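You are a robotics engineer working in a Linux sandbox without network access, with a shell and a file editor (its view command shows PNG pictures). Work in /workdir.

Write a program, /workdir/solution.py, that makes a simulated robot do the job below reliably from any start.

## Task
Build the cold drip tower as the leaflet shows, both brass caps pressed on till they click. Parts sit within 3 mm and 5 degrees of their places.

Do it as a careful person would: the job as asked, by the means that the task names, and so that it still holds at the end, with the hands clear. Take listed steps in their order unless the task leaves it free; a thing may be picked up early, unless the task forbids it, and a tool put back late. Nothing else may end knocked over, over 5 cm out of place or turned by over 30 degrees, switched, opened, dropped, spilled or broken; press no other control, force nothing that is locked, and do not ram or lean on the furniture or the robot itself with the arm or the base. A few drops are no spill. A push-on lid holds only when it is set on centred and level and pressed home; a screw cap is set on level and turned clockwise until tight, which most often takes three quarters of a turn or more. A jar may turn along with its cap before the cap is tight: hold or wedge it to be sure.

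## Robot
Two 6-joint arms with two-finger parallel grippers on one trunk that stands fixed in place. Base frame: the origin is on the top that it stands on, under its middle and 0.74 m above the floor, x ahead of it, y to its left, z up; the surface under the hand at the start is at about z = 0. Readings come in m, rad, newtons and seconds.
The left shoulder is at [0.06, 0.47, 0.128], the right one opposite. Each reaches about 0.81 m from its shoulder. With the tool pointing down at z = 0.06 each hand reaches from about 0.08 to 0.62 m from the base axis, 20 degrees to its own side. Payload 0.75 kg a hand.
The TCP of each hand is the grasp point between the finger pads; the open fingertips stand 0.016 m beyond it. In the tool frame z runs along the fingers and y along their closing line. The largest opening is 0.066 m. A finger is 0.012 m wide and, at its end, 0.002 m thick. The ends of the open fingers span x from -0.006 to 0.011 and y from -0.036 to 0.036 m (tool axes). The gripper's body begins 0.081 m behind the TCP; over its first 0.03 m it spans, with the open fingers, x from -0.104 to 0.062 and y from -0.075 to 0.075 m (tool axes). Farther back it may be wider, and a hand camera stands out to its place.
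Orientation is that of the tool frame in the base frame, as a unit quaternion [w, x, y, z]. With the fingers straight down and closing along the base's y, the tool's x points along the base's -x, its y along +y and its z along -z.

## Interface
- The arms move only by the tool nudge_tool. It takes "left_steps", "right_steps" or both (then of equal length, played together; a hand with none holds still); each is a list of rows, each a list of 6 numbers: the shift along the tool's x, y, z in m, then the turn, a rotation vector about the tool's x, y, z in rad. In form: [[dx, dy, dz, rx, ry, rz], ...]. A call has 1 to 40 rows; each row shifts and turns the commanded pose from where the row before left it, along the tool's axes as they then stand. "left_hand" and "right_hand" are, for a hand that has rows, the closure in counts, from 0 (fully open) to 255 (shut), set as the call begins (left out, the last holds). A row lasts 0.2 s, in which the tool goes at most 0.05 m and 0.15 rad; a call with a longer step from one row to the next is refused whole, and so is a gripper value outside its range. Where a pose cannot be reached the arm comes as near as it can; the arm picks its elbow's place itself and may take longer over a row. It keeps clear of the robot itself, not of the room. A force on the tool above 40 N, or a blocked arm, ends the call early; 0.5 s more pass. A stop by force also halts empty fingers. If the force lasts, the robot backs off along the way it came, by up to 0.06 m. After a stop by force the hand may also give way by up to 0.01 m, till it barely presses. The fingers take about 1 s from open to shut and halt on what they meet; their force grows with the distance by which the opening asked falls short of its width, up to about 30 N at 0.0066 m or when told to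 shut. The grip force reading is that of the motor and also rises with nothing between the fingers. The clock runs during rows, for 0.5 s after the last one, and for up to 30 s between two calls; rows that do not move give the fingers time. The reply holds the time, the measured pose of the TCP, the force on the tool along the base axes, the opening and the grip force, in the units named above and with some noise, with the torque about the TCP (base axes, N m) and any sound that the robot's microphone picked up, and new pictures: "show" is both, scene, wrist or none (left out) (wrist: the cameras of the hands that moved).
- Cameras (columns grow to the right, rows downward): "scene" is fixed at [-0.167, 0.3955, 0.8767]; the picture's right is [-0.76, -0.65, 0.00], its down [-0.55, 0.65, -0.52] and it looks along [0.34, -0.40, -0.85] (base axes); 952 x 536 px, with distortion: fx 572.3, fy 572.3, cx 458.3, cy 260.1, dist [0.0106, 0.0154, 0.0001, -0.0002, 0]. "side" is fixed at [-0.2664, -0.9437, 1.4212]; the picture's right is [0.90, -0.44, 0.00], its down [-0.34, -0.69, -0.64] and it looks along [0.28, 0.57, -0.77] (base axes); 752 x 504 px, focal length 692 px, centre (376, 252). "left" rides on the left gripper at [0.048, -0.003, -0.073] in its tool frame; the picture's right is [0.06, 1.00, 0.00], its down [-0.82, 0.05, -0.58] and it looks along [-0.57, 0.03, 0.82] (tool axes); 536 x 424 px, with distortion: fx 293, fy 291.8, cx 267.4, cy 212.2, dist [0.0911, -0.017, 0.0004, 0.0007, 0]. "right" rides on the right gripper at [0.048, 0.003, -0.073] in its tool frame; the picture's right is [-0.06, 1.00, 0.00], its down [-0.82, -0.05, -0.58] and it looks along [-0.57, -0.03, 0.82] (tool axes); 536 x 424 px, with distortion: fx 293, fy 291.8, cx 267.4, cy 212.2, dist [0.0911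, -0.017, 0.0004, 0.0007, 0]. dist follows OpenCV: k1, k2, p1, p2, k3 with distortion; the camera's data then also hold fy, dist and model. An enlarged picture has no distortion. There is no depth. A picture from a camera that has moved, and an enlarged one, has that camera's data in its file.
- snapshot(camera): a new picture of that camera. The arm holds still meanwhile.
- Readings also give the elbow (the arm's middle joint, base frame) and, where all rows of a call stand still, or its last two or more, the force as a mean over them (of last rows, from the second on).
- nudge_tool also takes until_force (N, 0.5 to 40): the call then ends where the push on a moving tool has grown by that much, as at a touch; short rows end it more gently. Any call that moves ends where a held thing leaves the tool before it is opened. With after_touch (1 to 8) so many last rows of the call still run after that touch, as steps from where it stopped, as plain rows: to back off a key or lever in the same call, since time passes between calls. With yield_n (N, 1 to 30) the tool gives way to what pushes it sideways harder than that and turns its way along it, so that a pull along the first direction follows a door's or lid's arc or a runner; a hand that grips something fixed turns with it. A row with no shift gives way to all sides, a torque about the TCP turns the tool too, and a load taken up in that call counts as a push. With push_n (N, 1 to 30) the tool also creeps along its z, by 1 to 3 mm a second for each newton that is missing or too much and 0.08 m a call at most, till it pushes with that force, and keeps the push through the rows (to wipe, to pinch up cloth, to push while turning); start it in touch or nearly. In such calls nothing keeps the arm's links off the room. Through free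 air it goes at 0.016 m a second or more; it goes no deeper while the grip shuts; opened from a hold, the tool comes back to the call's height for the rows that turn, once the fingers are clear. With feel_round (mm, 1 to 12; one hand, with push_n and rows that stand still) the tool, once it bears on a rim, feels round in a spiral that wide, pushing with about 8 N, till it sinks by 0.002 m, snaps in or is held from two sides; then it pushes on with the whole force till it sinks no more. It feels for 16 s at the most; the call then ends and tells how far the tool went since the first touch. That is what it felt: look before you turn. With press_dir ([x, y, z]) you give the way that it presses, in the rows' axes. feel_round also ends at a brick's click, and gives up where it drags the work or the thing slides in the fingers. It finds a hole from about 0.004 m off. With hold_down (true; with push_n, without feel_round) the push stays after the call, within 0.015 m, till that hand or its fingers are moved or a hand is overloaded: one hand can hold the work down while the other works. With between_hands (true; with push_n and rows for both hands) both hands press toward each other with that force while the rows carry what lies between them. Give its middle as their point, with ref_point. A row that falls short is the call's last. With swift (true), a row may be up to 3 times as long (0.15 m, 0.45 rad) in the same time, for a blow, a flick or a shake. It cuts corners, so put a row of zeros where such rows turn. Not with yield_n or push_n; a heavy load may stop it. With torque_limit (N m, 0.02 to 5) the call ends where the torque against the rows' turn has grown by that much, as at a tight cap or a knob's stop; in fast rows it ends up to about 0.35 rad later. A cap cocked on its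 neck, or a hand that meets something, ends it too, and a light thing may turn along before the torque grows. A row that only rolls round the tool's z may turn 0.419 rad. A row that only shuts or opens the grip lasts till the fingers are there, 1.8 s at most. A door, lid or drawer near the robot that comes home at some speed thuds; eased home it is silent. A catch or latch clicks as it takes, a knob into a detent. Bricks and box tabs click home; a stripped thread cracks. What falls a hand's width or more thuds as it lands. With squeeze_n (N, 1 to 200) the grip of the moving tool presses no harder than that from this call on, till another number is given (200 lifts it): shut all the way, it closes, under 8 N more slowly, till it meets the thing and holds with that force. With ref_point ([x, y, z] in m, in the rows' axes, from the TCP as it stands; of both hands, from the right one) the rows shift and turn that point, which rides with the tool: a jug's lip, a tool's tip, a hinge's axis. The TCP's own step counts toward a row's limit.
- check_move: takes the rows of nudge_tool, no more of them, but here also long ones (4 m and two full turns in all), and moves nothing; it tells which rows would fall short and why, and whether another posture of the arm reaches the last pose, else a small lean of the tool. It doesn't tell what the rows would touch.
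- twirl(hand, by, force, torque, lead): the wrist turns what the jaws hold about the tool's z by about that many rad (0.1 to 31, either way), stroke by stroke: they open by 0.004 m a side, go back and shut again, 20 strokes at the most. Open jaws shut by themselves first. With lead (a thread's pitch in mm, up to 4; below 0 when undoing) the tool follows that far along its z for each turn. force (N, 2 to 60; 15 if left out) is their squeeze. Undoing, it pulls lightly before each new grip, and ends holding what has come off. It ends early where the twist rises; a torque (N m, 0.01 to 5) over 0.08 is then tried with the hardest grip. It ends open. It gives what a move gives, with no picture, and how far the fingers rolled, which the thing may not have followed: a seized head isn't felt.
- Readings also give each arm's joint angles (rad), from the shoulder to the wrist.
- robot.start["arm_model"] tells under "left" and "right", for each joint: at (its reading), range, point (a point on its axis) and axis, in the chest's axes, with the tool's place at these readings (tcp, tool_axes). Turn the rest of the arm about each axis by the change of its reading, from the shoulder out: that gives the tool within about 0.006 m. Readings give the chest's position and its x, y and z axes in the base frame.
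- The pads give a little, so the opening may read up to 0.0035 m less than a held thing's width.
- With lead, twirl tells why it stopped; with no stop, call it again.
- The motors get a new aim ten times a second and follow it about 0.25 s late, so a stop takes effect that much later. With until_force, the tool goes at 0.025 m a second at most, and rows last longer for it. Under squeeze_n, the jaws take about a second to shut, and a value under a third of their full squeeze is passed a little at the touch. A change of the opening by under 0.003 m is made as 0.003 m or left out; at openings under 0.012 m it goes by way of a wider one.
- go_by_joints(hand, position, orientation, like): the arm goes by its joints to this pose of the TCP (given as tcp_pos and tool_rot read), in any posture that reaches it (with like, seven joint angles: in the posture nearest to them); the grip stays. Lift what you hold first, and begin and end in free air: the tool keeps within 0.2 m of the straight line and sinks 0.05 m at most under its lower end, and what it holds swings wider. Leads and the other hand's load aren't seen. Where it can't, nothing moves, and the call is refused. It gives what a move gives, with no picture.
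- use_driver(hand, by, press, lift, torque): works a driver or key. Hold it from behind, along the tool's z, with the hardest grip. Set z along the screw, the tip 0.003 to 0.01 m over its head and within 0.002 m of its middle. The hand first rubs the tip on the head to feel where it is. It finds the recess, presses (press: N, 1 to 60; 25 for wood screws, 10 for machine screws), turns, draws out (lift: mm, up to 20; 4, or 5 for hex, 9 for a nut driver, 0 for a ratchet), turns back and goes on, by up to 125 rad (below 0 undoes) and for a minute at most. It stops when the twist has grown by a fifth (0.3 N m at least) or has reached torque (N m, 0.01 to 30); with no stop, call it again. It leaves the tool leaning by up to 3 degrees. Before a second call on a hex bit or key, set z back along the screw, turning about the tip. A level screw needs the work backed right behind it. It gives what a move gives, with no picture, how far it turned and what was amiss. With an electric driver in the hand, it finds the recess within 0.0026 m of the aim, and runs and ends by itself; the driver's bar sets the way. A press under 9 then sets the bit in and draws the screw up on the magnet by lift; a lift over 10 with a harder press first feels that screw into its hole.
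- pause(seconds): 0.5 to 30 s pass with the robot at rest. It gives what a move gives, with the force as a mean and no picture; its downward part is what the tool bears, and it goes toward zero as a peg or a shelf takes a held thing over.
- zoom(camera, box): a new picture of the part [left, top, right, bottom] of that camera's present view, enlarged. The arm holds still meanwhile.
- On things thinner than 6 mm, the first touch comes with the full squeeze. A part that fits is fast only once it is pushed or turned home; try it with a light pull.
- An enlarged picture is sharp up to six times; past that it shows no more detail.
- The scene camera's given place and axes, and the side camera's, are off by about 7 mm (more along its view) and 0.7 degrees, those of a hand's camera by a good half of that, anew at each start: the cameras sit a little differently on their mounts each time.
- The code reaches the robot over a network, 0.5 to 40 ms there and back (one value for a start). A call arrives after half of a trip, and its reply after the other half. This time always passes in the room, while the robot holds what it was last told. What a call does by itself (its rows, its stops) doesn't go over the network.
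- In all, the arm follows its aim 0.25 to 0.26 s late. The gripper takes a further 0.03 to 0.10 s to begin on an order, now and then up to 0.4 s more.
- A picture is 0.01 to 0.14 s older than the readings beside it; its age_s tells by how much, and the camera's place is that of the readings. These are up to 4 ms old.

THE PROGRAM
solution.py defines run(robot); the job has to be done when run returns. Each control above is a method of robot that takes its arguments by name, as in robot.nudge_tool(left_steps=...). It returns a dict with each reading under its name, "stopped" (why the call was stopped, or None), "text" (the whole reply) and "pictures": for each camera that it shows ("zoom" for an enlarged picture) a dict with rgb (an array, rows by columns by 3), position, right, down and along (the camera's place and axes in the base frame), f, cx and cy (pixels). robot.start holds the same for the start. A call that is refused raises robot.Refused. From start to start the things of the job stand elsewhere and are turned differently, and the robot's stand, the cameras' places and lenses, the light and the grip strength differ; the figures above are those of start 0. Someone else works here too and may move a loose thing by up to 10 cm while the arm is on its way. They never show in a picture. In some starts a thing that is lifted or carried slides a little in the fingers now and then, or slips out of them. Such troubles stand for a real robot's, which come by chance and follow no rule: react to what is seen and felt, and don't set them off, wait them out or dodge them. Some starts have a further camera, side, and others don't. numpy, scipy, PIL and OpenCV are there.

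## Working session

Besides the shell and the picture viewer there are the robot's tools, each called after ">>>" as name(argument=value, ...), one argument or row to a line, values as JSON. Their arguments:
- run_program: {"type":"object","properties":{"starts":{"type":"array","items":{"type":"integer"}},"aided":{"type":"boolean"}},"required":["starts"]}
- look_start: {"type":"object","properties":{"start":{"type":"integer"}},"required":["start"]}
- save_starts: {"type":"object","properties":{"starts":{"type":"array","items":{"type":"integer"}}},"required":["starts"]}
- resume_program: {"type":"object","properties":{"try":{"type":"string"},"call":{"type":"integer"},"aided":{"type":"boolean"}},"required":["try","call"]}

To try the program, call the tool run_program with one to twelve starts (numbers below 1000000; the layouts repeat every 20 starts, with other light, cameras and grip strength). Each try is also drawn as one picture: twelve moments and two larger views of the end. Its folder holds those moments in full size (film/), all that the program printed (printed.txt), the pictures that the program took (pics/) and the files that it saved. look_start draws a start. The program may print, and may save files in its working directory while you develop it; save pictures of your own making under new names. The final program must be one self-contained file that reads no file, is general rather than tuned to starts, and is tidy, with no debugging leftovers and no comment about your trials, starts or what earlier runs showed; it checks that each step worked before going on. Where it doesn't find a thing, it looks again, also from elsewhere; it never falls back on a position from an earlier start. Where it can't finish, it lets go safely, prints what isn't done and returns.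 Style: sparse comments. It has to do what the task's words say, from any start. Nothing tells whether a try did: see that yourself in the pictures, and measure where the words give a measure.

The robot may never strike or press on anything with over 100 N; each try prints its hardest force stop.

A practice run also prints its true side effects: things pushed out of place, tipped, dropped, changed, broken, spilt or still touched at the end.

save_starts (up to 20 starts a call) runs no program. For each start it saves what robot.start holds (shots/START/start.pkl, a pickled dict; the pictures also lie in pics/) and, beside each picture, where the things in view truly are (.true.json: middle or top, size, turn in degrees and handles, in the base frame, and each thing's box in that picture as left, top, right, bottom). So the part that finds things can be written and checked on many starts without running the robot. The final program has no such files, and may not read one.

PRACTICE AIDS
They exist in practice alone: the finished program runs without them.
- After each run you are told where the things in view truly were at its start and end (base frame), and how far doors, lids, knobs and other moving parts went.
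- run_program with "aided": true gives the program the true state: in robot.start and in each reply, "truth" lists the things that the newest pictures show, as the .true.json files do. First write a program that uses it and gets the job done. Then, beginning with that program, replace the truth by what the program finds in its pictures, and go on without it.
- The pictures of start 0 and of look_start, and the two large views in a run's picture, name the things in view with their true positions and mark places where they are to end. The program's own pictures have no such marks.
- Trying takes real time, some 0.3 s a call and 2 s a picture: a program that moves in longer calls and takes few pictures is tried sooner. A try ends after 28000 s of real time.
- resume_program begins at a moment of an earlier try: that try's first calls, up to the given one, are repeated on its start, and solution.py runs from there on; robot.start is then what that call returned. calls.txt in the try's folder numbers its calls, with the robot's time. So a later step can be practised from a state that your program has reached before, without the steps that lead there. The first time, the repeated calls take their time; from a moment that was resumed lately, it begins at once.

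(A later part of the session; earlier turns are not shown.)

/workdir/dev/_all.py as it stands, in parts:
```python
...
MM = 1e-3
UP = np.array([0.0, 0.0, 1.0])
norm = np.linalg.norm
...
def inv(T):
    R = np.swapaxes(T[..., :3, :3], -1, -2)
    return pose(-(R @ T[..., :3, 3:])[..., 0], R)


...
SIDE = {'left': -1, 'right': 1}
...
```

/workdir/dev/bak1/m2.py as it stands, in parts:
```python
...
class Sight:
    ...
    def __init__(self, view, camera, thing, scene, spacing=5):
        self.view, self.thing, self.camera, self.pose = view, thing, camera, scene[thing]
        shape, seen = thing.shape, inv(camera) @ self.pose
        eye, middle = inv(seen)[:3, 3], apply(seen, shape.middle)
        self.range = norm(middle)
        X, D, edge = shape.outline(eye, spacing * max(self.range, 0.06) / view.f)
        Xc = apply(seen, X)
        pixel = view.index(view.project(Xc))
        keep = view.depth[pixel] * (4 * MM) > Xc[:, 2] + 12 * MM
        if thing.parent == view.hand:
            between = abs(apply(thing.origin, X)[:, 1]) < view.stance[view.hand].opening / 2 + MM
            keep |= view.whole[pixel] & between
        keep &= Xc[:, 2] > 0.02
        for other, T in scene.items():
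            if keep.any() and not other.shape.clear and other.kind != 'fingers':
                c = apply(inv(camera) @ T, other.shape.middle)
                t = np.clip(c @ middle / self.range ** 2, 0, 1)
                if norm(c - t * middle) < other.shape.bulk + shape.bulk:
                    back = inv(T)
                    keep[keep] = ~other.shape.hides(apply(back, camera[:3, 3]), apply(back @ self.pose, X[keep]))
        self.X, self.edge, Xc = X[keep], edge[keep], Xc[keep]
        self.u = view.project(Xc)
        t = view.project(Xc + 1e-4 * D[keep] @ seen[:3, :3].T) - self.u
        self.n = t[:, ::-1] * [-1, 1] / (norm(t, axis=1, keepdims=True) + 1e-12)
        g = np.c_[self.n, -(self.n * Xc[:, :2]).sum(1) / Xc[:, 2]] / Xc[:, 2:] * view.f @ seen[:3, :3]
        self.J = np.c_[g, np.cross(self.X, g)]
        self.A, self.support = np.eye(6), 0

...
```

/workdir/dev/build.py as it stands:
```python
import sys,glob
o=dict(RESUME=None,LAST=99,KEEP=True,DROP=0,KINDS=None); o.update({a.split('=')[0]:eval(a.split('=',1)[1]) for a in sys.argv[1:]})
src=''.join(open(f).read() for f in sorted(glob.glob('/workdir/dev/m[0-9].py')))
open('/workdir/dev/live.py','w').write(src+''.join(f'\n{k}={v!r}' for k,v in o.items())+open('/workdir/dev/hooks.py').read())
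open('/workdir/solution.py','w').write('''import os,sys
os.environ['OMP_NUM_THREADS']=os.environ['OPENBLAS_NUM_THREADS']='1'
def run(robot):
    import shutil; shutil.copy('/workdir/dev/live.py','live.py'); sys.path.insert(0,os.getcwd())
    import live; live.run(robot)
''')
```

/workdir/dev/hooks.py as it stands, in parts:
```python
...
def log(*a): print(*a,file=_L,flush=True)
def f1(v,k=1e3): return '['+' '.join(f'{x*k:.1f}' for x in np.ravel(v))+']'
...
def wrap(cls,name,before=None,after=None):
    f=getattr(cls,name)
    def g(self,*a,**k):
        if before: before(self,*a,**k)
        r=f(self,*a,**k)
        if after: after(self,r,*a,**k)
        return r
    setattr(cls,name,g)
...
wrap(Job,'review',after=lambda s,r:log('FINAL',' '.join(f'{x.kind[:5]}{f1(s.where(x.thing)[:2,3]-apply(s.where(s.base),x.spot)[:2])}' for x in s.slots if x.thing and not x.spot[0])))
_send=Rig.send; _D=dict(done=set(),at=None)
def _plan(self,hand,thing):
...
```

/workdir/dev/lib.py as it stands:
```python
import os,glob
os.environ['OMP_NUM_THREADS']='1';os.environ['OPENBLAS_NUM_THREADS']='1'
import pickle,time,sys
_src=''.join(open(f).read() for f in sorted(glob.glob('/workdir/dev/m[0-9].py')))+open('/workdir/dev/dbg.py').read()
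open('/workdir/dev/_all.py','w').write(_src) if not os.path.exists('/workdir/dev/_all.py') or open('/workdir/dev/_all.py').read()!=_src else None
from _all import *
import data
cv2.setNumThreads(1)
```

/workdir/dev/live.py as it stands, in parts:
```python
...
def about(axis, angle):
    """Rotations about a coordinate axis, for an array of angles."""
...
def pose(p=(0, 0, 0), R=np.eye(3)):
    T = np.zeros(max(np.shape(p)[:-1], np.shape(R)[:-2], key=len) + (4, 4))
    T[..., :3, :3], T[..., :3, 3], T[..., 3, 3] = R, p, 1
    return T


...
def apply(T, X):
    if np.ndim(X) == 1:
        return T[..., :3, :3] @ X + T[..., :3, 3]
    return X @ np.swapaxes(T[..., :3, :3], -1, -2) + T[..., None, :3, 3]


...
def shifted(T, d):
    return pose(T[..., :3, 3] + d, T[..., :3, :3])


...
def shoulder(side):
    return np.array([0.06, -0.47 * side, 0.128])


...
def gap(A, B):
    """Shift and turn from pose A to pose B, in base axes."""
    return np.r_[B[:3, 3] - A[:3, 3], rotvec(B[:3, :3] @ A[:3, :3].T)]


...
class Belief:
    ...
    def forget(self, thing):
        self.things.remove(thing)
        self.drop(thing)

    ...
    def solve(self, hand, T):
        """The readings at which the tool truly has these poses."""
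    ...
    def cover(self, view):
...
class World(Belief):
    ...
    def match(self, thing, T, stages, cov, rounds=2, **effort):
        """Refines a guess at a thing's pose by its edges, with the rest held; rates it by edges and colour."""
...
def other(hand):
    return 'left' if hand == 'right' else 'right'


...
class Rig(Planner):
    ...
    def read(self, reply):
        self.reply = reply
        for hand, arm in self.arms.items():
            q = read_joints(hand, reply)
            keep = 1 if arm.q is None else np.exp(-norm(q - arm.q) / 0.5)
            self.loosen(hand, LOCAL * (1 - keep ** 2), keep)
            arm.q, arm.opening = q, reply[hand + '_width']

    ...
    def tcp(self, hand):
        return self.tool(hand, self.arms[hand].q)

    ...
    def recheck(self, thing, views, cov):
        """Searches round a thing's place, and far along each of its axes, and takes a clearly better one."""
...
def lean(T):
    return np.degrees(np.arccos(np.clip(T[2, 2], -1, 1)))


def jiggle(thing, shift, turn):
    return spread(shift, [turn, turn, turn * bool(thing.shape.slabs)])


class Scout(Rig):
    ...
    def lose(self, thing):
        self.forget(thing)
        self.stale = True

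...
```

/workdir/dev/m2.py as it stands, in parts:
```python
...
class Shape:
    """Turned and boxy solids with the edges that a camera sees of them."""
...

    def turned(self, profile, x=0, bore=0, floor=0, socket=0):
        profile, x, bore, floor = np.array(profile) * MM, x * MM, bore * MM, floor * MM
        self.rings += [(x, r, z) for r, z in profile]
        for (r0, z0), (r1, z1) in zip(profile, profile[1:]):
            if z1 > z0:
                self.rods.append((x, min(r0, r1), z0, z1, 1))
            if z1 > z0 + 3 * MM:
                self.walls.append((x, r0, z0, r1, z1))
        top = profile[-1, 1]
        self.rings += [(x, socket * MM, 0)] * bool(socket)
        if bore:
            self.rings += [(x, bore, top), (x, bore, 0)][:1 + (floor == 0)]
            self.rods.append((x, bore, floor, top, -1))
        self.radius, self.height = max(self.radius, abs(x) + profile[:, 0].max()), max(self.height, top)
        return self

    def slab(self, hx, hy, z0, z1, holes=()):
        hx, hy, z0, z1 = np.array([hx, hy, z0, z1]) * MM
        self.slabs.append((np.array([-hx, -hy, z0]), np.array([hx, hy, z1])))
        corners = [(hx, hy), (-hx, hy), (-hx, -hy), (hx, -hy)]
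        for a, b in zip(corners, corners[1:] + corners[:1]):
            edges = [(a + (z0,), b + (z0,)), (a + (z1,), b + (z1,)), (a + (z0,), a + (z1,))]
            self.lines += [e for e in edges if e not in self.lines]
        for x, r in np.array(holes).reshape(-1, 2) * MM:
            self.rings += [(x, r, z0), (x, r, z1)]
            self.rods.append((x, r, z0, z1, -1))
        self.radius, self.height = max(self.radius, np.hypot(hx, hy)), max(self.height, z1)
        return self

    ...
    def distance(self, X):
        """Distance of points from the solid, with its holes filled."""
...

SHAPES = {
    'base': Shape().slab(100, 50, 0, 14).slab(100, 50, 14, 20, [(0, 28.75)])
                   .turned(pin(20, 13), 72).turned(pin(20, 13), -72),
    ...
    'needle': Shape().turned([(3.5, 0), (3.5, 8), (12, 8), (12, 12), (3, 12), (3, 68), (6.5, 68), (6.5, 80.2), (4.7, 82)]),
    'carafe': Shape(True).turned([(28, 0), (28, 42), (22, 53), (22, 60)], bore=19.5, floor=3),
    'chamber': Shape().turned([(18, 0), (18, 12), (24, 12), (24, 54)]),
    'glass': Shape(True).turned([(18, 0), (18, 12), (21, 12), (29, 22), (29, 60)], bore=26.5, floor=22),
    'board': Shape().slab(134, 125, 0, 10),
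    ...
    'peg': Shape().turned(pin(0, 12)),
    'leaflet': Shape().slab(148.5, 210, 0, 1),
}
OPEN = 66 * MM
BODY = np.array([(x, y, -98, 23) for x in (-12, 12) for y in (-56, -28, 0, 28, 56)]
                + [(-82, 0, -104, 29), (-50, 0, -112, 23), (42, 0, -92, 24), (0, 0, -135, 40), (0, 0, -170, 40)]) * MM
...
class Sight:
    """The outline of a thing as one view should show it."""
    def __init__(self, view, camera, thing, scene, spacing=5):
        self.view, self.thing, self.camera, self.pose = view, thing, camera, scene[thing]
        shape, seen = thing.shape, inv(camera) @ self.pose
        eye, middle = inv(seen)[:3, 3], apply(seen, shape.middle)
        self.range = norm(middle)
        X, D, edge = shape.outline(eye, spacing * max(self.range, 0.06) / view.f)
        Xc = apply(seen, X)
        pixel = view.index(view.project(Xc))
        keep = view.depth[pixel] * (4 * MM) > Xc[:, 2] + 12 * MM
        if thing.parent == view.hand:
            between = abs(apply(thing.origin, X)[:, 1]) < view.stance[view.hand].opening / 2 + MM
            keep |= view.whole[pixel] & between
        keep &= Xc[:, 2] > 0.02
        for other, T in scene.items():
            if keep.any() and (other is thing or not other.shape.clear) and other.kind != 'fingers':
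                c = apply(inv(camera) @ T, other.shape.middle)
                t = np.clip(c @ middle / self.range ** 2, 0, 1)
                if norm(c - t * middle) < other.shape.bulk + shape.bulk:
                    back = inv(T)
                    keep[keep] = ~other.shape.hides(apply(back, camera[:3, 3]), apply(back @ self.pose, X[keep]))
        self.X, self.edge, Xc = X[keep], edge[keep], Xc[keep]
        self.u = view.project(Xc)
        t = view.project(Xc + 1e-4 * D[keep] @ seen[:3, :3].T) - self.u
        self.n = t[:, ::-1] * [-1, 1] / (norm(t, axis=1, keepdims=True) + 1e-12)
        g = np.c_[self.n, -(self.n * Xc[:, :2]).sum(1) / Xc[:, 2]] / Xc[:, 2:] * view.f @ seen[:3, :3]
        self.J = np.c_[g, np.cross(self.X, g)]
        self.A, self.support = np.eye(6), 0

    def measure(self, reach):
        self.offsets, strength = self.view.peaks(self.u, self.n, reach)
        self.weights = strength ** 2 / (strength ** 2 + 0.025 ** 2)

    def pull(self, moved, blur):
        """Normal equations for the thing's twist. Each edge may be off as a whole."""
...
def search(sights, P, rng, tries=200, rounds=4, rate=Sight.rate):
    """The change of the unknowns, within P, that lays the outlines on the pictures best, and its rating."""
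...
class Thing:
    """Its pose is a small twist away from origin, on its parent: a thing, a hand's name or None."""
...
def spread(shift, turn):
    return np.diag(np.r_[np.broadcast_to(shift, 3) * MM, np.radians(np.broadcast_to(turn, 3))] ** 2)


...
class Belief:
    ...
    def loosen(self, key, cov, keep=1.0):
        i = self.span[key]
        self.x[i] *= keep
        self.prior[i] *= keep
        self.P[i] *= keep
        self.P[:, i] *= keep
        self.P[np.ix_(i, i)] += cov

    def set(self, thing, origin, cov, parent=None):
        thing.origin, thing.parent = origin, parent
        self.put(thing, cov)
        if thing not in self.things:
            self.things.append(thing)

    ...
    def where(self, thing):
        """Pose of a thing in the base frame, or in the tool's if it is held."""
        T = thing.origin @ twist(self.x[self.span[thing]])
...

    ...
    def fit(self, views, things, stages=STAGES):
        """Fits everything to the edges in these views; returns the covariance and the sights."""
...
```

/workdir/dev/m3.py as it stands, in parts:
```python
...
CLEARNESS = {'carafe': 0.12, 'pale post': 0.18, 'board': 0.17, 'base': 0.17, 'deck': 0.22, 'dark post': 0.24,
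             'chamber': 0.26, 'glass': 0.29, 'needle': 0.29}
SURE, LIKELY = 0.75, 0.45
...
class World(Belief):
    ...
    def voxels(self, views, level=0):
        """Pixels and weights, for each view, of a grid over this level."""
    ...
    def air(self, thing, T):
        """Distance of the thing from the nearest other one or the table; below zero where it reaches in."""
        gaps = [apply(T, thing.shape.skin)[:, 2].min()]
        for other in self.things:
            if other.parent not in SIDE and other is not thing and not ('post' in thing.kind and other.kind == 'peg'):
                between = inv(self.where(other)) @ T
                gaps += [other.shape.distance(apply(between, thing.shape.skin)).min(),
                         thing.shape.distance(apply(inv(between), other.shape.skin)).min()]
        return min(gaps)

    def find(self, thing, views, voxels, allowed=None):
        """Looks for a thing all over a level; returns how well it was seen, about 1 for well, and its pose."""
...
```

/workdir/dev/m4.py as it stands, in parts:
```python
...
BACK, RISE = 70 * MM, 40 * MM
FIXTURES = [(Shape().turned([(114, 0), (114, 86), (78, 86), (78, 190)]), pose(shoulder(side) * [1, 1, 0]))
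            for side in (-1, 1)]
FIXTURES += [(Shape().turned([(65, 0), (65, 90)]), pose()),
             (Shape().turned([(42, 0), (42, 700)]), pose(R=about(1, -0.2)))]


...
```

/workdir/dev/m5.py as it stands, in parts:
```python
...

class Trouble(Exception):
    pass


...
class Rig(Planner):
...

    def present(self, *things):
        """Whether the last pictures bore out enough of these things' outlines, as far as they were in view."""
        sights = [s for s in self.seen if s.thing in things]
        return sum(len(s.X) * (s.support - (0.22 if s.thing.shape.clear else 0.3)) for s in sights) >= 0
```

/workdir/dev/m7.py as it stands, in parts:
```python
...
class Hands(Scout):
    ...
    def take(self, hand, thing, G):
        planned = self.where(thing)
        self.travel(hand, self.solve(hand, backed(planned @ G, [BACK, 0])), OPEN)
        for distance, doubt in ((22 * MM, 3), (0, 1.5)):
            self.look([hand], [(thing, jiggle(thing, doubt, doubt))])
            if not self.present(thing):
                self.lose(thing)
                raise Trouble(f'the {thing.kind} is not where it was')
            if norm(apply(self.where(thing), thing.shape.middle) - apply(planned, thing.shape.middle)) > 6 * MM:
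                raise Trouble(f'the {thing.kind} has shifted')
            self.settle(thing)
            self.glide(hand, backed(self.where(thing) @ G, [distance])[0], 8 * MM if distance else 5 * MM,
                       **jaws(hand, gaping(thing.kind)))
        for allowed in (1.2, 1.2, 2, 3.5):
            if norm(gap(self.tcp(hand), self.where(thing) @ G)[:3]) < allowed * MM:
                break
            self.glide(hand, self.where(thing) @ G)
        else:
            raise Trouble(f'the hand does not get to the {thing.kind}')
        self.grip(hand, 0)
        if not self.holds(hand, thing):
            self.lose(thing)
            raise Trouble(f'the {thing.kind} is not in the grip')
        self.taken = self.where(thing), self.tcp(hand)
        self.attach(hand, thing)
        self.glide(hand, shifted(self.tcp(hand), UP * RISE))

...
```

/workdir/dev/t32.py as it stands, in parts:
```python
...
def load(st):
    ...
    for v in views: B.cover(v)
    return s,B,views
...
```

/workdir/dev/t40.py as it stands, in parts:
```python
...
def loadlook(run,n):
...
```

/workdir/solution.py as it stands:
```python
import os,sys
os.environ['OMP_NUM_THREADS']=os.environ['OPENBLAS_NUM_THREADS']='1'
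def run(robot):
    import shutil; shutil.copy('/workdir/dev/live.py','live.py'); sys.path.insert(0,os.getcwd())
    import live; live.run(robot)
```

View /workdir/v/a.png

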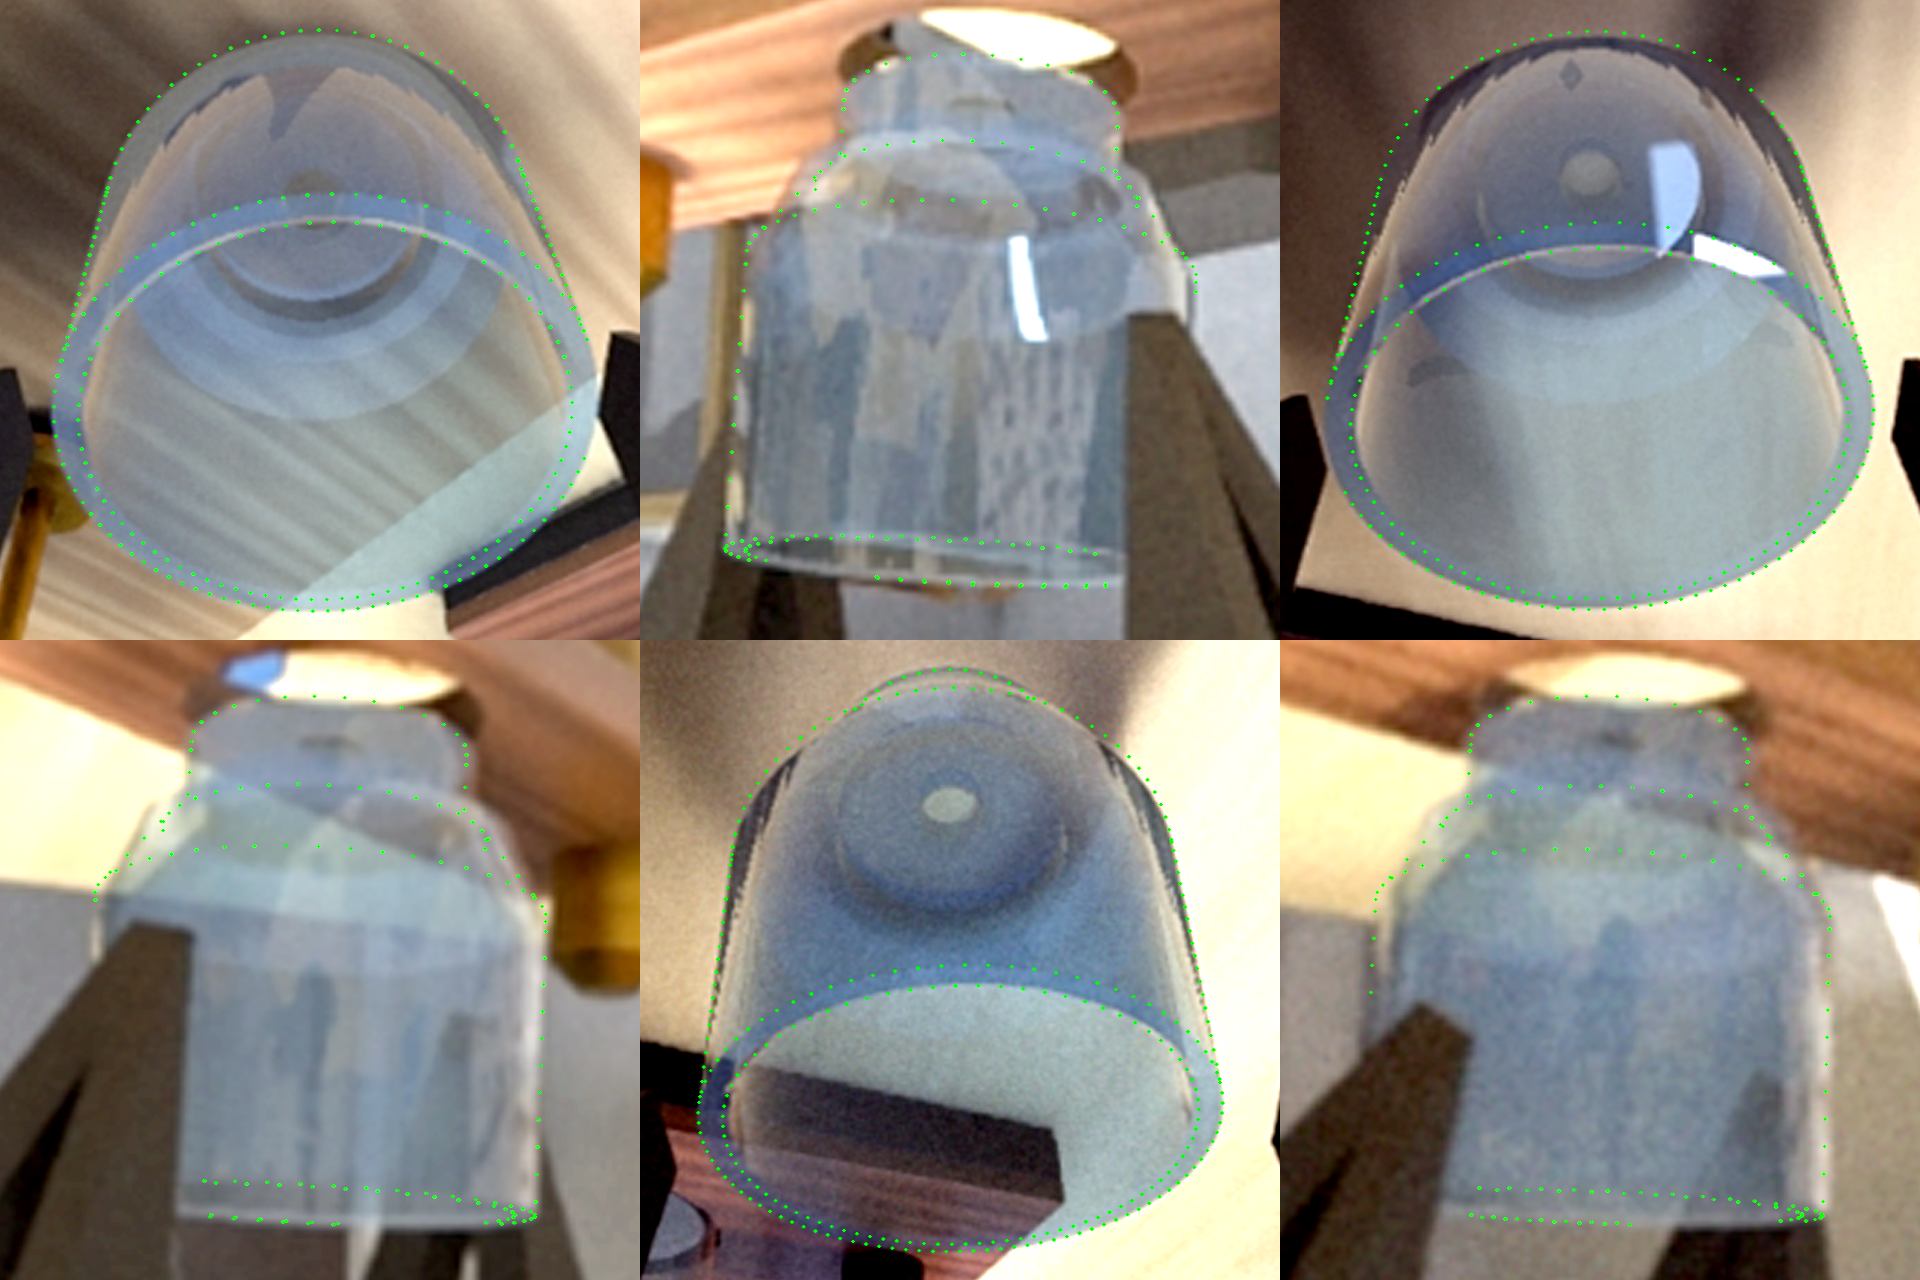

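```bash
cd /workdir/dev; mkdir -p bak3; cp m[1-7].py hooks.py bak3/; python3 - <<'E'
s=open('m2.py').read()
s=s.replace('''    def turned(self, profile, x=0, bore=0, floor=0, socket=0):
        profile, x, bore, floor = np.array(profile) * MM, x * MM, bore * MM, floor * MM
''','''    def turned(self, profile, x=0, bore=0, socket=0):
        profile, x, bore = np.array(profile) * MM, x * MM, bore * MM
''')
s=s.replace('''            self.rings += [(x, bore, top), (x, bore, 0)][:1 + (floor == 0)]
            self.rods.append((x, bore, floor, top, -1))
''','''            self.rings += [(x, bore, top), (x, bore, 0)]
            self.rods.append((x, bore, 0, top, -1))
''')
s=s.replace('''SHAPES = {
''','''def vessel(profile, cavity):
    """A clear part shows both its walls, and of their rings only those at the ends."""
    shape, inner = Shape(True).turned(profile), Shape().turned(cavity)
    shape.skin = Shape().turned(profile).skin
    shape.rings = [part.rings[k] for part in (shape, inner) for k in (0, -1)]
    shape.walls += inner.walls
    return shape


SHAPES = {
''')
s=s.replace("Shape(True).turned([(28, 0), (28, 42), (22, 53), (22, 60)], bore=19.5, floor=3)","vessel([(28, 0), (28, 39.5), (22, 54), (22, 60)], [(25, 3.5), (25, 39.5), (19, 52.5), (19, 59)])")
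s=s.replace("Shape(True).turned([(18, 0), (18, 12), (21, 12), (29, 22), (29, 60)], bore=26.5, floor=22)","vessel([(18, 0), (18, 12), (23.5, 12), (29, 23), (29, 60)], [(16, 12), (20.5, 12), (26, 23), (26, 59)])")
s=s.replace("if keep.any() and (other is thing or not other.shape.clear) and other.kind != 'fingers':","if keep.any() and not other.shape.clear and other.kind != 'fingers':")
open('m2.py','w').write(s)
E
grep -n "floor=" m*.py; cat t31.py; cat > t64.py <<'E'
from t40 import *
import re,copy
kind=sys.argv[1]
items=[]
for run in sorted(glob.glob('/workdir/runs/021_*')+glob.glob('/workdir/runs/019_*')):
    L=open(run+'/log.txt').read().split('\n')
    ns=[int(l.split()[1]) for l in L if l.startswith('  look') and re.search(r'[lr]:'+kind[:6]+r'0\.[3-9]',l)][:5]
    for n in ns:
        if not os.path.exists(f'{run}/l{n:03d}.pkl'): continue
        B,vs=loadlook(os.path.basename(run),n)
        ts=[t for t in B.things if t.kind==kind]
        if not ts: continue
        B.loosen(ts[0],spread(.5,.5))
        P,S=B.fit(vs,ts)
        for s in S:
            if s.range<0.25: items.append((s.view,s.camera,s.pose,s.support,ts[0].parent in SIDE and ts[0].parent!=s.view.hand))
print(len(items),np.percentile([i[3] for i in items],[5,25,50,75]).round(2))
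def rate(shape,side=None):
    tot=[]
    for v,cam,T,_,sd in items:
        if side is not None and sd!=side: continue
        t=Thing(kind,shape); s=Sight(v,cam,t,{t:T})
        if len(s.X)<3: continue
        s.measure(2); s.pull(np.zeros(6),0.8); tot.append(s.support)
    return round(float(np.mean(tot)),2)
def ring(r,z):
    s=Shape(True); s.rings=[(0,r*MM,z*MM)]; s.radius=.03; s.height=.06; return s
def wall(r0,z0,r1,z1):
    s=Shape(True); s.walls=[(0,r0*MM,z0*MM,r1*MM,z1*MM)]; s.radius=.03; s.height=.06; return s
S=SHAPES[kind]
for x,r,z in S.rings: print('ring',r*1e3,z*1e3,rate(ring(r*1e3,z*1e3),False),rate(ring(r*1e3,z*1e3),True))
for w in S.walls: a=np.array(w[1:])*1e3; print('wall',a,rate(wall(*a),False),rate(wall(*a),True))
if kind=='glass':
    for z0 in (22,23,24): print('cone',z0,[(r,rate(wall(r,12,29,z0))) for r in (22.5,23,23.5,24,24.5,25)])
    for z0 in (22,23,24): print('icone',z0,[(r,rate(wall(r,12,26,z0))) for r in (18,19,20,21,22)])
    for z in (11.5,12,12.5): print('ring',z,[(r,rate(ring(r,z),True)) for r in (22.5,23,23.5,24,24.5,25)])
    print('plug',[(r,rate(wall(r,1,r,11),True)) for r in (17,17.5,18,18.5,19)])
    for z in (-.5,0,.5,1,1.5): print('ring',z,[(r,rate(ring(r,z),True)) for r in (16,17,17.5,18,18.5)])
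E
python3 -c "import lib"; (python3 t64.py carafe > /tmp/c.txt 2>&1 &  python3 t64.py glass > /tmp/g.txt 2>&1; wait); sed 's/np.float64//g;s/np.int64//g;s/[()]//g' /tmp/c.txt /tmp/g.txt
```

```text
from lib import *
import _all
R={}
def survey(st,seed=0):
    s,D=data.survey(st); B=Scout.__new__(Scout); World.__init__(B); B.rng=np.random.default_rng(seed); views=survey_views(B,D); t=time.time()
    for h in SIDE: B.calibrate(h,[v for v in views if v.hand==h])
    out=[]; f=B.find
    def find(th,*a):
        r=f(th,*a); R.setdefault(th.kind,[]).append(r[0])
        if r[0]<0.75: out.append(f'{th.kind} r{r[0]:.2f}')
        return r
    B.find=find; ok=B.locate(views); del B.find
    e=B.where(B.base)[:3,3]-truth_pose(s['truth'][0])[:3,3]
    for th in B.loose():
        T=B.where(th); c=apply(T,th.shape.middle)-e; tilt=lean(T)
        tr=min([x for x in s['truth'] if NAME[x['name']]==th.kind],key=lambda x:norm(c-x['centre'])); d=norm(c-tr['centre'])*1e3
        if (d>4 or abs(tilt-tr['tilt'])>8) and not (th.kind=='cap' and d>50): out.append(f"{th.kind} d{d:.0f} tilt {tilt:.0f}/{tr['tilt']}")
    b=[B.where(t)[:2,3] for t in B.things if t.kind=='board']
    print(st,ok,B.missing(),out,((b[0]-b[1])*1e3).round() if ok else '',round(time.time()-t),flush=True)
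    for key in itertools.product(SIDE, range(len(SURVEY))): pass
    pickle.dump(B,open(f'/tmp/W{st}.pkl','wb'))
    return s,B,views
if __name__=='__main__':
    a=[int(x) for x in sys.argv[2:]]
    for st in a: s,B,views=survey(st,int(sys.argv[1]))
    if len(a)==1: mosaic([draw(B,views[k],0.85) for k in (0,4,6,10,12,16,1,5,7,11,13,17)],4)
    else: print({k:np.percentile(v,[0,50]).round(2).tolist() for k,v in R.items()})
150 [0.3  0.38 0.43 0.49]
ring 28.0 0.0 0.38 0.32
ring 22.0 60.0 0.52 0.29
ring 25.0 3.5 0.51 0.5
ring 19.0 59.00000000000001 0.39 0.22
wall [28.   0.  28.  39.5] 0.57 0.43
wall [28.  39.5 22.  54. ] 0.38 0.58
wall [22. 54. 22. 60.] 0.54 0.36
wall [25.   3.5 25.  39.5] 0.38 0.29
wall [25.  39.5 19.  52.5] 0.32 0.51
wall [19.  52.5 19.  59. ] 0.41 0.28
147 [0.32 0.38 0.46 0.51]
ring 18.000000000000004 0.0 0.14 0.31
ring 29.0 60.0 0.68 0.45
ring 16.0 12.0 0.33 0.26
ring 26.000000000000004 59.00000000000001 0.46 0.19
wall [18.  0. 18. 12.] 0.08 0.24
wall [23.5 12.  29.  23. ] 0.49 0.58
wall [29. 23. 29. 60.] 0.77 0.65
wall [20.5 12.  26.  23. ] 0.1 0.21
wall [26. 23. 26. 59.] 0.44 0.44
cone 22 [22.5, 0.4, 23, 0.48, 23.5, 0.41, 24, 0.44, 24.5, 0.2, 25, 0.13]
cone 23 [22.5, 0.4, 23, 0.52, 23.5, 0.53, 24, 0.53, 24.5, 0.35, 25, 0.27]
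cone 24 [22.5, 0.3, 23, 0.42, 23.5, 0.51, 24, 0.65, 24.5, 0.6, 25, 0.53]
icone 22 [18, 0.1, 19, 0.11, 20, 0.13, 21, 0.11, 22, 0.13]
icone 23 [18, 0.16, 19, 0.14, 20, 0.14, 21, 0.13, 22, 0.16]
icone 24 [18, 0.26, 19, 0.26, 20, 0.28, 21, 0.25, 22, 0.25]
ring 11.5 [22.5, 0.18, 23, 0.21, 23.5, 0.22, 24, 0.22, 24.5, 0.18, 25, 0.14]
ring 12 [22.5, 0.15, 23, 0.16, 23.5, 0.19, 24, 0.21, 24.5, 0.19, 25, 0.16]
ring 12.5 [22.5, 0.16, 23, 0.16, 23.5, 0.17, 24, 0.19, 24.5, 0.19, 25, 0.17]
plug [17, 0.09, 17.5, 0.13, 18, 0.23, 18.5, 0.3, 19, 0.28]
ring -0.5 [16, 0.2, 17, 0.27, 17.5, 0.29, 18, 0.28, 18.5, 0.23]
ring 0 [16, 0.13, 17, 0.21, 17.5, 0.27, 18, 0.31, 18.5, 0.31]
ring 0.5 [16, 0.09, 17, 0.14, 17.5, 0.19, 18, 0.25, 18.5, 0.3]
ring 1 [16, 0.09, 17, 0.12, 17.5, 0.15, 18, 0.19, 18.5, 0.24]
ring 1.5 [16, 0.1, 17, 0.11, 17.5, 0.13, 18, 0.16, 18.5, 0.19]
```

```bash
cd /workdir/dev; sed -i "s/vessel(\[(18, 0), (18, 12), (23.5, 12), (29, 23), (29, 60)\], \[(16, 12), (20.5, 12), (26, 23), (26, 59)\])/vessel([(18.5, 0), (18.5, 12), (24, 12), (29, 24), (29, 60)], [(16, 12), (20.5, 12), (26, 24), (26, 59)])/" m2.py; grep -n "vessel" m2.py
cat > t65.py <<'E'
from t40 import *
import re,copy
# presence in the take looks: true places against displaced ones
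rng=np.random.default_rng(0); R={}
runs=sorted(glob.glob('/workdir/runs/021_*')+glob.glob('/workdir/runs/019_*')+glob.glob('/workdir/runs/020_*'))[int(sys.argv[1])::2]
for run in runs:
    L=open(run+'/log.txt').read().split('\n')
    for i,l in enumerate(L):
        m=re.match(r' take (\w+) (.*) at \[(.*)\] lean (\d+)',l)
        if not m: continue
        kind=m[2]; p=np.array(m[3].split(),float)*MM
        for k in (1,2):
            if not L[i+k].startswith('  look'): break
            n=int(L[i+k].split()[1])
            if not os.path.exists(f'{run}/l{n:03d}.pkl'): continue
            B,vs=loadlook(os.path.basename(run),n); B.__class__=Scout
            ts=[t for t in B.things if t.kind==kind and t.parent is None]
            if not ts: continue
            t=min(ts,key=lambda t:norm(B.where(t)[:3,3]-p)); T=B.where(t); x,P=B.x.copy(),B.P.copy(); out=[]
            for d in (0,rng.uniform(15,100)):
                B.x,B.prior,B.P=x.copy(),x.copy(),P.copy(); a=rng.uniform(0,7)
                B.set(t,shifted(T,np.array([np.cos(a),np.sin(a),0])*d*MM),jiggle(t,.5,.5)); T0=B.where(t)
                B.recheck(t,vs,jiggle(t,3 if k==1 else 1.5,3 if k==1 else 1.5)); S=B.fit(vs,[t])[1]
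                mv=norm(apply(B.where(t),t.shape.middle)-apply(T0,t.shape.middle))*1e3
                out.append((S[0].support if S else -1,mv,d))
            R.setdefault(kind,[]).append((os.path.basename(run),n,k,int(m[4]),out))
pickle.dump(R,open(f'/tmp/pres{sys.argv[1]}.pkl','wb'))
E
python3 -c "import lib"; time (python3 t65.py 0 & python3 t65.py 1; wait); cat > t66.py <<'E'
import pickle,numpy as np
R={}
for k in (0,1):
    for kind,v in pickle.load(open(f'/tmp/pres{k}.pkl','rb')).items(): R.setdefault(kind,[]).extend(v)
for kind,v in R.items():
    a=np.array([o[4][0][0] for o in v]); b=np.array([o[4][1][0] for o in v if o[4][1][1]<6 and o[4][1][0]>=0])
    print(f'{kind:10s} n{len(a)} true',np.percentile(a,[0,2,5,25,50]).round(2),'false n',len(b),np.percentile(b,[50,75,90,100]).round(2),[(o[0][2:].replace('_start',':'),o[1],o[3],round(float(o[4][0][0]),2)) for o in sorted(v,key=lambda o:o[4][0][0])[:3]])
print([(o[1],round(float(o[4][0][0]),2),round(float(o[4][0][1]),1)) for o in R['carafe'] if o[0].endswith('64')])
E
python3 t66.py
```

```text
116:def vessel(profile, cavity):
137:    'carafe': vessel([(28, 0), (28, 39.5), (22, 54), (22, 60)], [(25, 3.5), (25, 39.5), (19, 52.5), (19, 59)]),
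139:    'glass': vessel([(18.5, 0), (18.5, 12), (24, 12), (29, 24), (29, 60)], [(16, 12), (20.5, 12), (26, 24), (26, 59)]),
carafe     n59 true [0.21 0.25 0.26 0.4  0.45] false n 7 [0.06 0.09 0.11 0.12] [('1:64', 95, 92, 0.21), ('1:64', 59, 91, 0.25), ('1:64', 60, 91, 0.26)]
white lid  n56 true [0.64 0.66 0.68 0.75 0.81] false n 6 [0.06 0.11 0.19 0.26] [('9:54', 7, 21, 0.64), ('1:73', 6, 0, 0.66), ('1:67', 6, 0, 0.67)]
dark post  n106 true [0.47 0.51 0.52 0.58 0.63] false n 11 [0.2  0.24 0.28 0.33] [('1:67', 17, 0, 0.47), ('0:20', 12, 0, 0.5), ('1:78', 12, 0, 0.51)]
deck       n127 true [0.28 0.66 0.74 0.79 0.82] false n 21 [0.33 0.45 0.51 0.61] [('9:66', 53, 0, 0.28), ('1:67', 22, 0, 0.4), ('0:26', 148, 0, 0.63)]
chamber    n58 true [0.55 0.61 0.62 0.67 0.72] false n 5 [0.08 0.09 0.12 0.13] [('9:68', 26, 90, 0.55), ('1:72', 26, 90, 0.61), ('0:23', 52, 91, 0.62)]
plunger    n58 true [0.05 0.5  0.58 0.67 0.71] false n 8 [0.06 0.09 0.1  0.11] [('0:26', 57, 0, 0.05), ('0:24', 58, 0, 0.49), ('1:73', 33, 0, 0.57)]
black lid  n50 true [0.59 0.59 0.65 0.74 0.76] false n 7 [0.03 0.13 0.17 0.18] [('9:56', 37, 19, 0.59), ('1:76', 38, 19, 0.59), ('1:72', 38, 0, 0.65)]
pale post  n110 true [0.54 0.55 0.56 0.62 0.66] false n 11 [0.22 0.23 0.25 0.37] [('0:21', 69, 0, 0.54), ('1:61', 44, 0, 0.54), ('9:51', 42, 0, 0.55)]
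cap        n110 true [0.28 0.38 0.42 0.58 0.64] false n 13 [0.11 0.15 0.18 0.24] [('0:22', 117, 103, 0.28), ('0:22', 114, 97, 0.33), ('0:22', 115, 96, 0.38)]
glass      n53 true [0.09 0.29 0.34 0.48 0.52] false n 12 [0.08 0.16 0.17 0.2 ] [('9:65', 67, 0, 0.09), ('1:78', 78, 0, 0.29), ('1:78', 79, 0, 0.29)]
needle     n54 true [0.62 0.64 0.66 0.72 0.73] false n 9 [0.05 0.19 0.2  0.21] [('1:61', 114, 93, 0.62), ('0:21', 126, 0, 0.64), ('9:54', 73, 0, 0.65)]
blue lid   n50 true [0.72 0.72 0.74 0.77 0.8 ] false n 7 [0.05 0.09 0.11 0.11] [('0:24', 117, 1, 0.72), ('9:55', 78, 0, 0.72), ('1:62', 81, 1, 0.74)]
[(1, 0.46, 0.1), (2, 0.46, 0.2), (59, 0.25, 0.2), (60, 0.26, 0.3), (64, 0.26, 0.4), (92, 0.29, 0.1), (93, 0.31, 0.9), (94, 0.28, 0.5), (95, 0.21, 1.3)]
real	2m41.053s
user	4m53.389s
sys	0m5.374s
```

```bash
cd /workdir/dev; python3 - <<'E'
def sub(f,a,b):
    s=open(f).read(); assert s.count(a)==1,(f,a,s.count(a)); open(f,'w').write(s.replace(a,b))
sub('m2.py','''    def slab(self, hx, hy, z0, z1, holes=()):
        hx, hy, z0, z1 = np.array([hx, hy, z0, z1]) * MM
        self.slabs.append((np.array([-hx, -hy, z0]), np.array([hx, hy, z1])))''','''    def slab(self, hx, hy, z0, z1, holes=(), backing=0):
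        hx, hy, z0, z1 = np.array([hx, hy, z0, z1]) * MM
        self.slabs.append((np.array([-hx, -hy, z0 - backing * MM]), np.array([hx, hy, z1])))''')
sub('m2.py',"Shape().slab(148.5, 210, 0, 1)","Shape().slab(148.5, 210, 0, 1, backing=130)")
fix='''FIXTURES = [(Shape().turned([(114, 0), (114, 86), (78, 86), (78, 190)]), pose(shoulder(side) * [1, 1, 0]))
            for side in (-1, 1)]
FIXTURES += [(Shape().turned([(65, 0), (65, 90)]), pose()),
             (Shape().turned([(42, 0), (42, 700)]), pose(R=about(1, -0.2)))]
'''
sub('m4.py',fix,'')
sub('m2.py','OPEN = 66 * MM\n',fix+'OPEN = 66 * MM\n')
sub('m3.py','''        for other in self.things:
            if other.kind in (thing.kind, 'leaflet'):
                heat[:, other.shape.distance(apply(inv(self.where(other)), cells + UP * 0.02)) < 15 * MM] = 0
''','''        for solid, T in FIXTURES + [(t.shape, self.where(t)) for t in self.things if t.kind in (thing.kind, 'leaflet')]:
            heat[:, solid.distance(apply(inv(T), cells + UP * 0.02)) < 15 * MM] = 0
''')
sub('m5.py','''    def present(self, *things):
''','''    def present(self, *things, least=0.3):
''')
sub('m5.py','''(s.support - (0.22 if s.thing.shape.clear else 0.3))''','''(s.support - FAINT.get(s.thing.kind, least))''')
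sub('m5.py','''class Trouble(Exception):''','''FAINT = {'carafe': 0.17, 'glass': 0.22}


class Trouble(Exception):''')
sub('m7.py','''            if not self.present(thing):
                self.lose(thing)
                raise Trouble(f'the {thing.kind} is not where it was')''','''            if not self.present(thing, least=0.55 if thing.kind == 'deck' else 0.3):
                self.lose(thing)
                raise Trouble(f'the {thing.kind} is not where it was')''')
E
python3 -c "import lib"; time (python3 t31.py 0 $(seq 20 29) > /tmp/a.txt 2>&1 & python3 t31.py 0 $(seq 30 39) > /tmp/b.txt 2>&1; wait); cat /tmp/a.txt /tmp/b.txt
```

```text
20 True [] ['board r0.58', 'glass r0.73', 'glass r0.05'] [  1. 520.] 33
21 True [] ['glass r0.57', 'glass r0.02', 'needle r0.73', 'needle r0.03'] [  2. 520.] 31
22 True [] [] [ -3. 520.] 25
23 True [] [] [ -2. 520.] 31
24 True [] ['glass r0.75', 'glass r0.05'] [  1. 520.] 38
25 True [] ['deck r0.66', 'deck r0.33'] [  4. 520.] 33
26 True [] ['glass r0.74', 'glass r0.09', 'dark post d4 tilt 0/0', 'chamber d4 tilt 0/0', 'pale post d4 tilt 0/0'] [ -5. 520.] 29
27 True [] ['glass r0.73', 'glass r0.03'] [  4. 521.] 28
28 True [] [] [  2. 520.] 29
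29 True [] ['glass r0.63', 'glass r0.04'] [  1. 518.] 33
{'board': [0.58, 1.08], 'deck': [0.33, 1.05], 'blue lid': [1.03, 1.05], 'white lid': [0.95, 1.01], 'black lid': [0.89, 1.03], 'dark post': [0.9, 1.01], 'glass': [0.02, 0.68], 'chamber': [0.98, 1.06], 'plunger': [0.88, 1.01], 'needle': [0.03, 1.02], 'pale post': [0.91, 1.03], 'cap': [0.84, 1.08], 'carafe': [0.86, 1.02]}
30 True [] ['white lid d4 tilt 0/0', 'dark post d4 tilt 0/0', 'chamber d5 tilt 0/0'] [  6. 520.] 30
31 True [] ['glass r0.69', 'glass r0.03'] [ -2. 529.] 29
32 True [] [] [ -1. 520.] 22
33 True [] ['glass r0.73', 'glass r0.07'] [  2. 520.] 30
34 True [] [] [ -1. 520.] 32
35 True [] ['glass r0.59', 'glass r0.08'] [  2. 520.] 32
36 True [] [] [  0. 520.] 30
37 True [] ['cap r0.71', 'cap r0.08'] [ -0. 520.] 27
38 True [] [] [ -3. 511.] 30
39 True [] [] [ -2. 520.] 30
{'board': [0.77, 1.07], 'deck': [0.96, 1.07], 'blue lid': [0.95, 1.06], 'white lid': [0.81, 1.02], 'black lid': [0.92, 1.0], 'dark post': [0.94, 1.04], 'glass': [0.03, 0.76], 'chamber': [0.99, 1.11], 'plunger': [0.88, 1.05], 'needle': [0.97, 1.0], 'pale post': [0.91, 1.05], 'cap': [0.08, 1.08], 'carafe': [0.8, 1.02]}
real	5m15.845s
user	10m6.659s
sys	0m1.281s
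```

```bash
cd /workdir/dev; sed -i "s/'glass': 0.29, 'needle'/'glass': 0.22, 'needle'/" m3.py; cat > t67.py <<'E'
from t40 import *
def refind(run,ns,kind,state):
    job,_=pickle.load(open(f'/workdir/runs/{run}/state{state}.pkl','rb'))
    views=[]
    for n in ns: B,vs=loadlook(run,n); views+=vs
    B.white=job.white; B.__class__=Scout
    for t in [t for t in B.things if t.kind==kind]: B.forget(t)
    for v in views: B.cover(v)
    th=Thing(kind); vox=B.voxels(views)
    r,T=B.find(th,views,vox); print(run,ns,round(r,2),(T[:3,3]*1e3).round(),round(lean(T)),end=' | ')
    B.set(Thing(kind),T,spread(1,1)); r,T=B.find(th,views,vox); print('second',round(r,2),T is not None and (T[:3,3]*1e3).round(),flush=True)
if __name__=='__main__':
  for ns in (range(3,14),range(3,17),range(3,31),range(31,45),range(65,75),range(96,107),range(96,124))[int(sys.argv[1])::2]: refind('021_start64',ns,'carafe',0)
E
python3 -c "import lib"; time (python3 t67.py 0 > /tmp/a.txt 2>&1 & python3 t67.py 1 > /tmp/b.txt 2>&1; wait); cat /tmp/a.txt /tmp/b.txt
```

```text
021_start64 range(3, 14) 0.95 [431. -43.  27.] 88 | second 0.22 [481. 470.  27.]
021_start64 range(3, 31) 0.92 [430. -42.  27.] 89 | second 0.13 [538. 505.  31.]
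021_start64 range(65, 75) 0.8 [124. 169.  27.] 89 | second 0.08 [446. 511.  35.]
021_start64 range(96, 124) 0.71 [124. 170.  27.] 88 | second 0.63 [ 120. -575.   30.]
021_start64 range(3, 17) 0.95 [431. -43.  26.] 89 | second 0.21 [482. 470.  25.]
021_start64 range(31, 45) 0.91 [432. -44.  26.] 88 | second 0.21 [542. 500.  36.]
021_start64 range(96, 107) 0.81 [124. 169.  28.] 89 | second 0.2 [535. 506.  26.]
real	0m36.362s
user	0m51.156s
sys	0m0.714s
```

```bash
cd /workdir/dev; python3 - <<'E'
s=open('hooks.py').read()
s=s.replace("_send=Rig.send;","""def _glide(self,r,hand,T,*a,**k):
    g=gap(self.tcp(hand),T)
    if not self.arms[hand].load and norm(g[:3])>1.5*MM: log('    glide gap',f1(g[:3]),f1(g[3:],57.3),'F',f1(self.reply[hand+'_ft_force'],1),'dq',f1(self.solve(hand,T)-self.arms[hand].q),'q',f1(self.arms[hand].q,1),'cmd-q',f1(self.arms[hand].aim-self.arms[hand].q))
wrap(Rig,'glide',after=_glide)
_send=Rig.send;""")
open('hooks.py','w').write(s)
E
python3 build.py LAST=2 RESUME="('/workdir/runs/021_start63/state1.pkl',57)"
```

```text
(no output)
```

>>> resume_program(
  try="021_start63",
  call=57,
)

```text
start 63: the program ran to its end; ended at 151 s after 36 calls; force stops 0; side effects: none; picture: runs/022_start63/film.png
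truly, at the start (base frame, m): drip tower base middle [0.338, -0.024, 0.017], turned -44.0 degrees; long dark post middle [0.368, 0.33, 0.064], turned -90.0 degrees; short pale post middle [0.368, -0.31, 0.057], turned -90.0 degrees; wooden deck middle [0.436, 0.265, 0.015], turned -90.0 degrees; long dark post middle [0.368, 0.27, 0.064], turned -90.0 degrees; short pale post middle [0.368, -0.37, 0.057], turned -90.0 degrees; wooden deck middle [0.474, -0.383, 0.014], turned -60.0 degrees; glass carafe middle [0.337, 0.146, 0.04], turned 26.0 degrees; white carafe lid middle [0.253, 0.17, 0.017], turned -90.0 degrees; amber coffee chamber middle [0.303, 0.43, 0.024], turned 1.0 degrees; filter plunger middle [0.293, 0.245, 0.037], turned -90.0 degrees; black chamber lid middle [0.182, 0.236, 0.009], turned -118.0 degrees; blue water glass middle [0.163, -0.144, 0.03], turned 116.0 degrees; drip needle middle [0.261, -0.411, 0.041], turned -54.0 degrees; blue lid middle [0.296, -0.224, 0.017], turned -118.0 degrees; brass cap middle [0.436, 0.142, 0.021], turned -90.0 degrees
truly, at the end (base frame, m): drip tower base middle [0.338, -0.024, 0.017], turned -44.0 degrees; long dark post middle [0.368, 0.33, 0.064], turned -90.0 degrees; short pale post middle [0.368, -0.31, 0.057], turned -90.0 degrees; wooden deck middle [0.436, 0.265, 0.015], turned -90.0 degrees; long dark post middle [0.368, 0.27, 0.064], turned -90.0 degrees; short pale post middle [0.368, -0.37, 0.057], turned -90.0 degrees; wooden deck middle [0.474, -0.383, 0.014], turned -60.0 degrees; glass carafe middle [0.339, -0.024, 0.044], turned 23.0 degrees; white carafe lid middle [0.339, -0.024, 0.075], turned -75.0 degrees; amber coffee chamber middle [0.303, 0.43, 0.024], turned 1.0 degrees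; filter plunger middle [0.293, 0.245, 0.037], turned -90.0 degrees; black chamber lid middle [0.182, 0.236, 0.009], turned -118.0 degrees; blue water glass middle [0.163, -0.144, 0.03], turned 116.0 degrees; drip needle middle [0.261, -0.411, 0.041], turned -54.0 degrees; blue lid middle [0.296, -0.224, 0.017], turned -118.0 degrees; brass cap middle [0.436, 0.142, 0.021], turned -90.0 degrees
white lid: the hand does not get to the white lid
```

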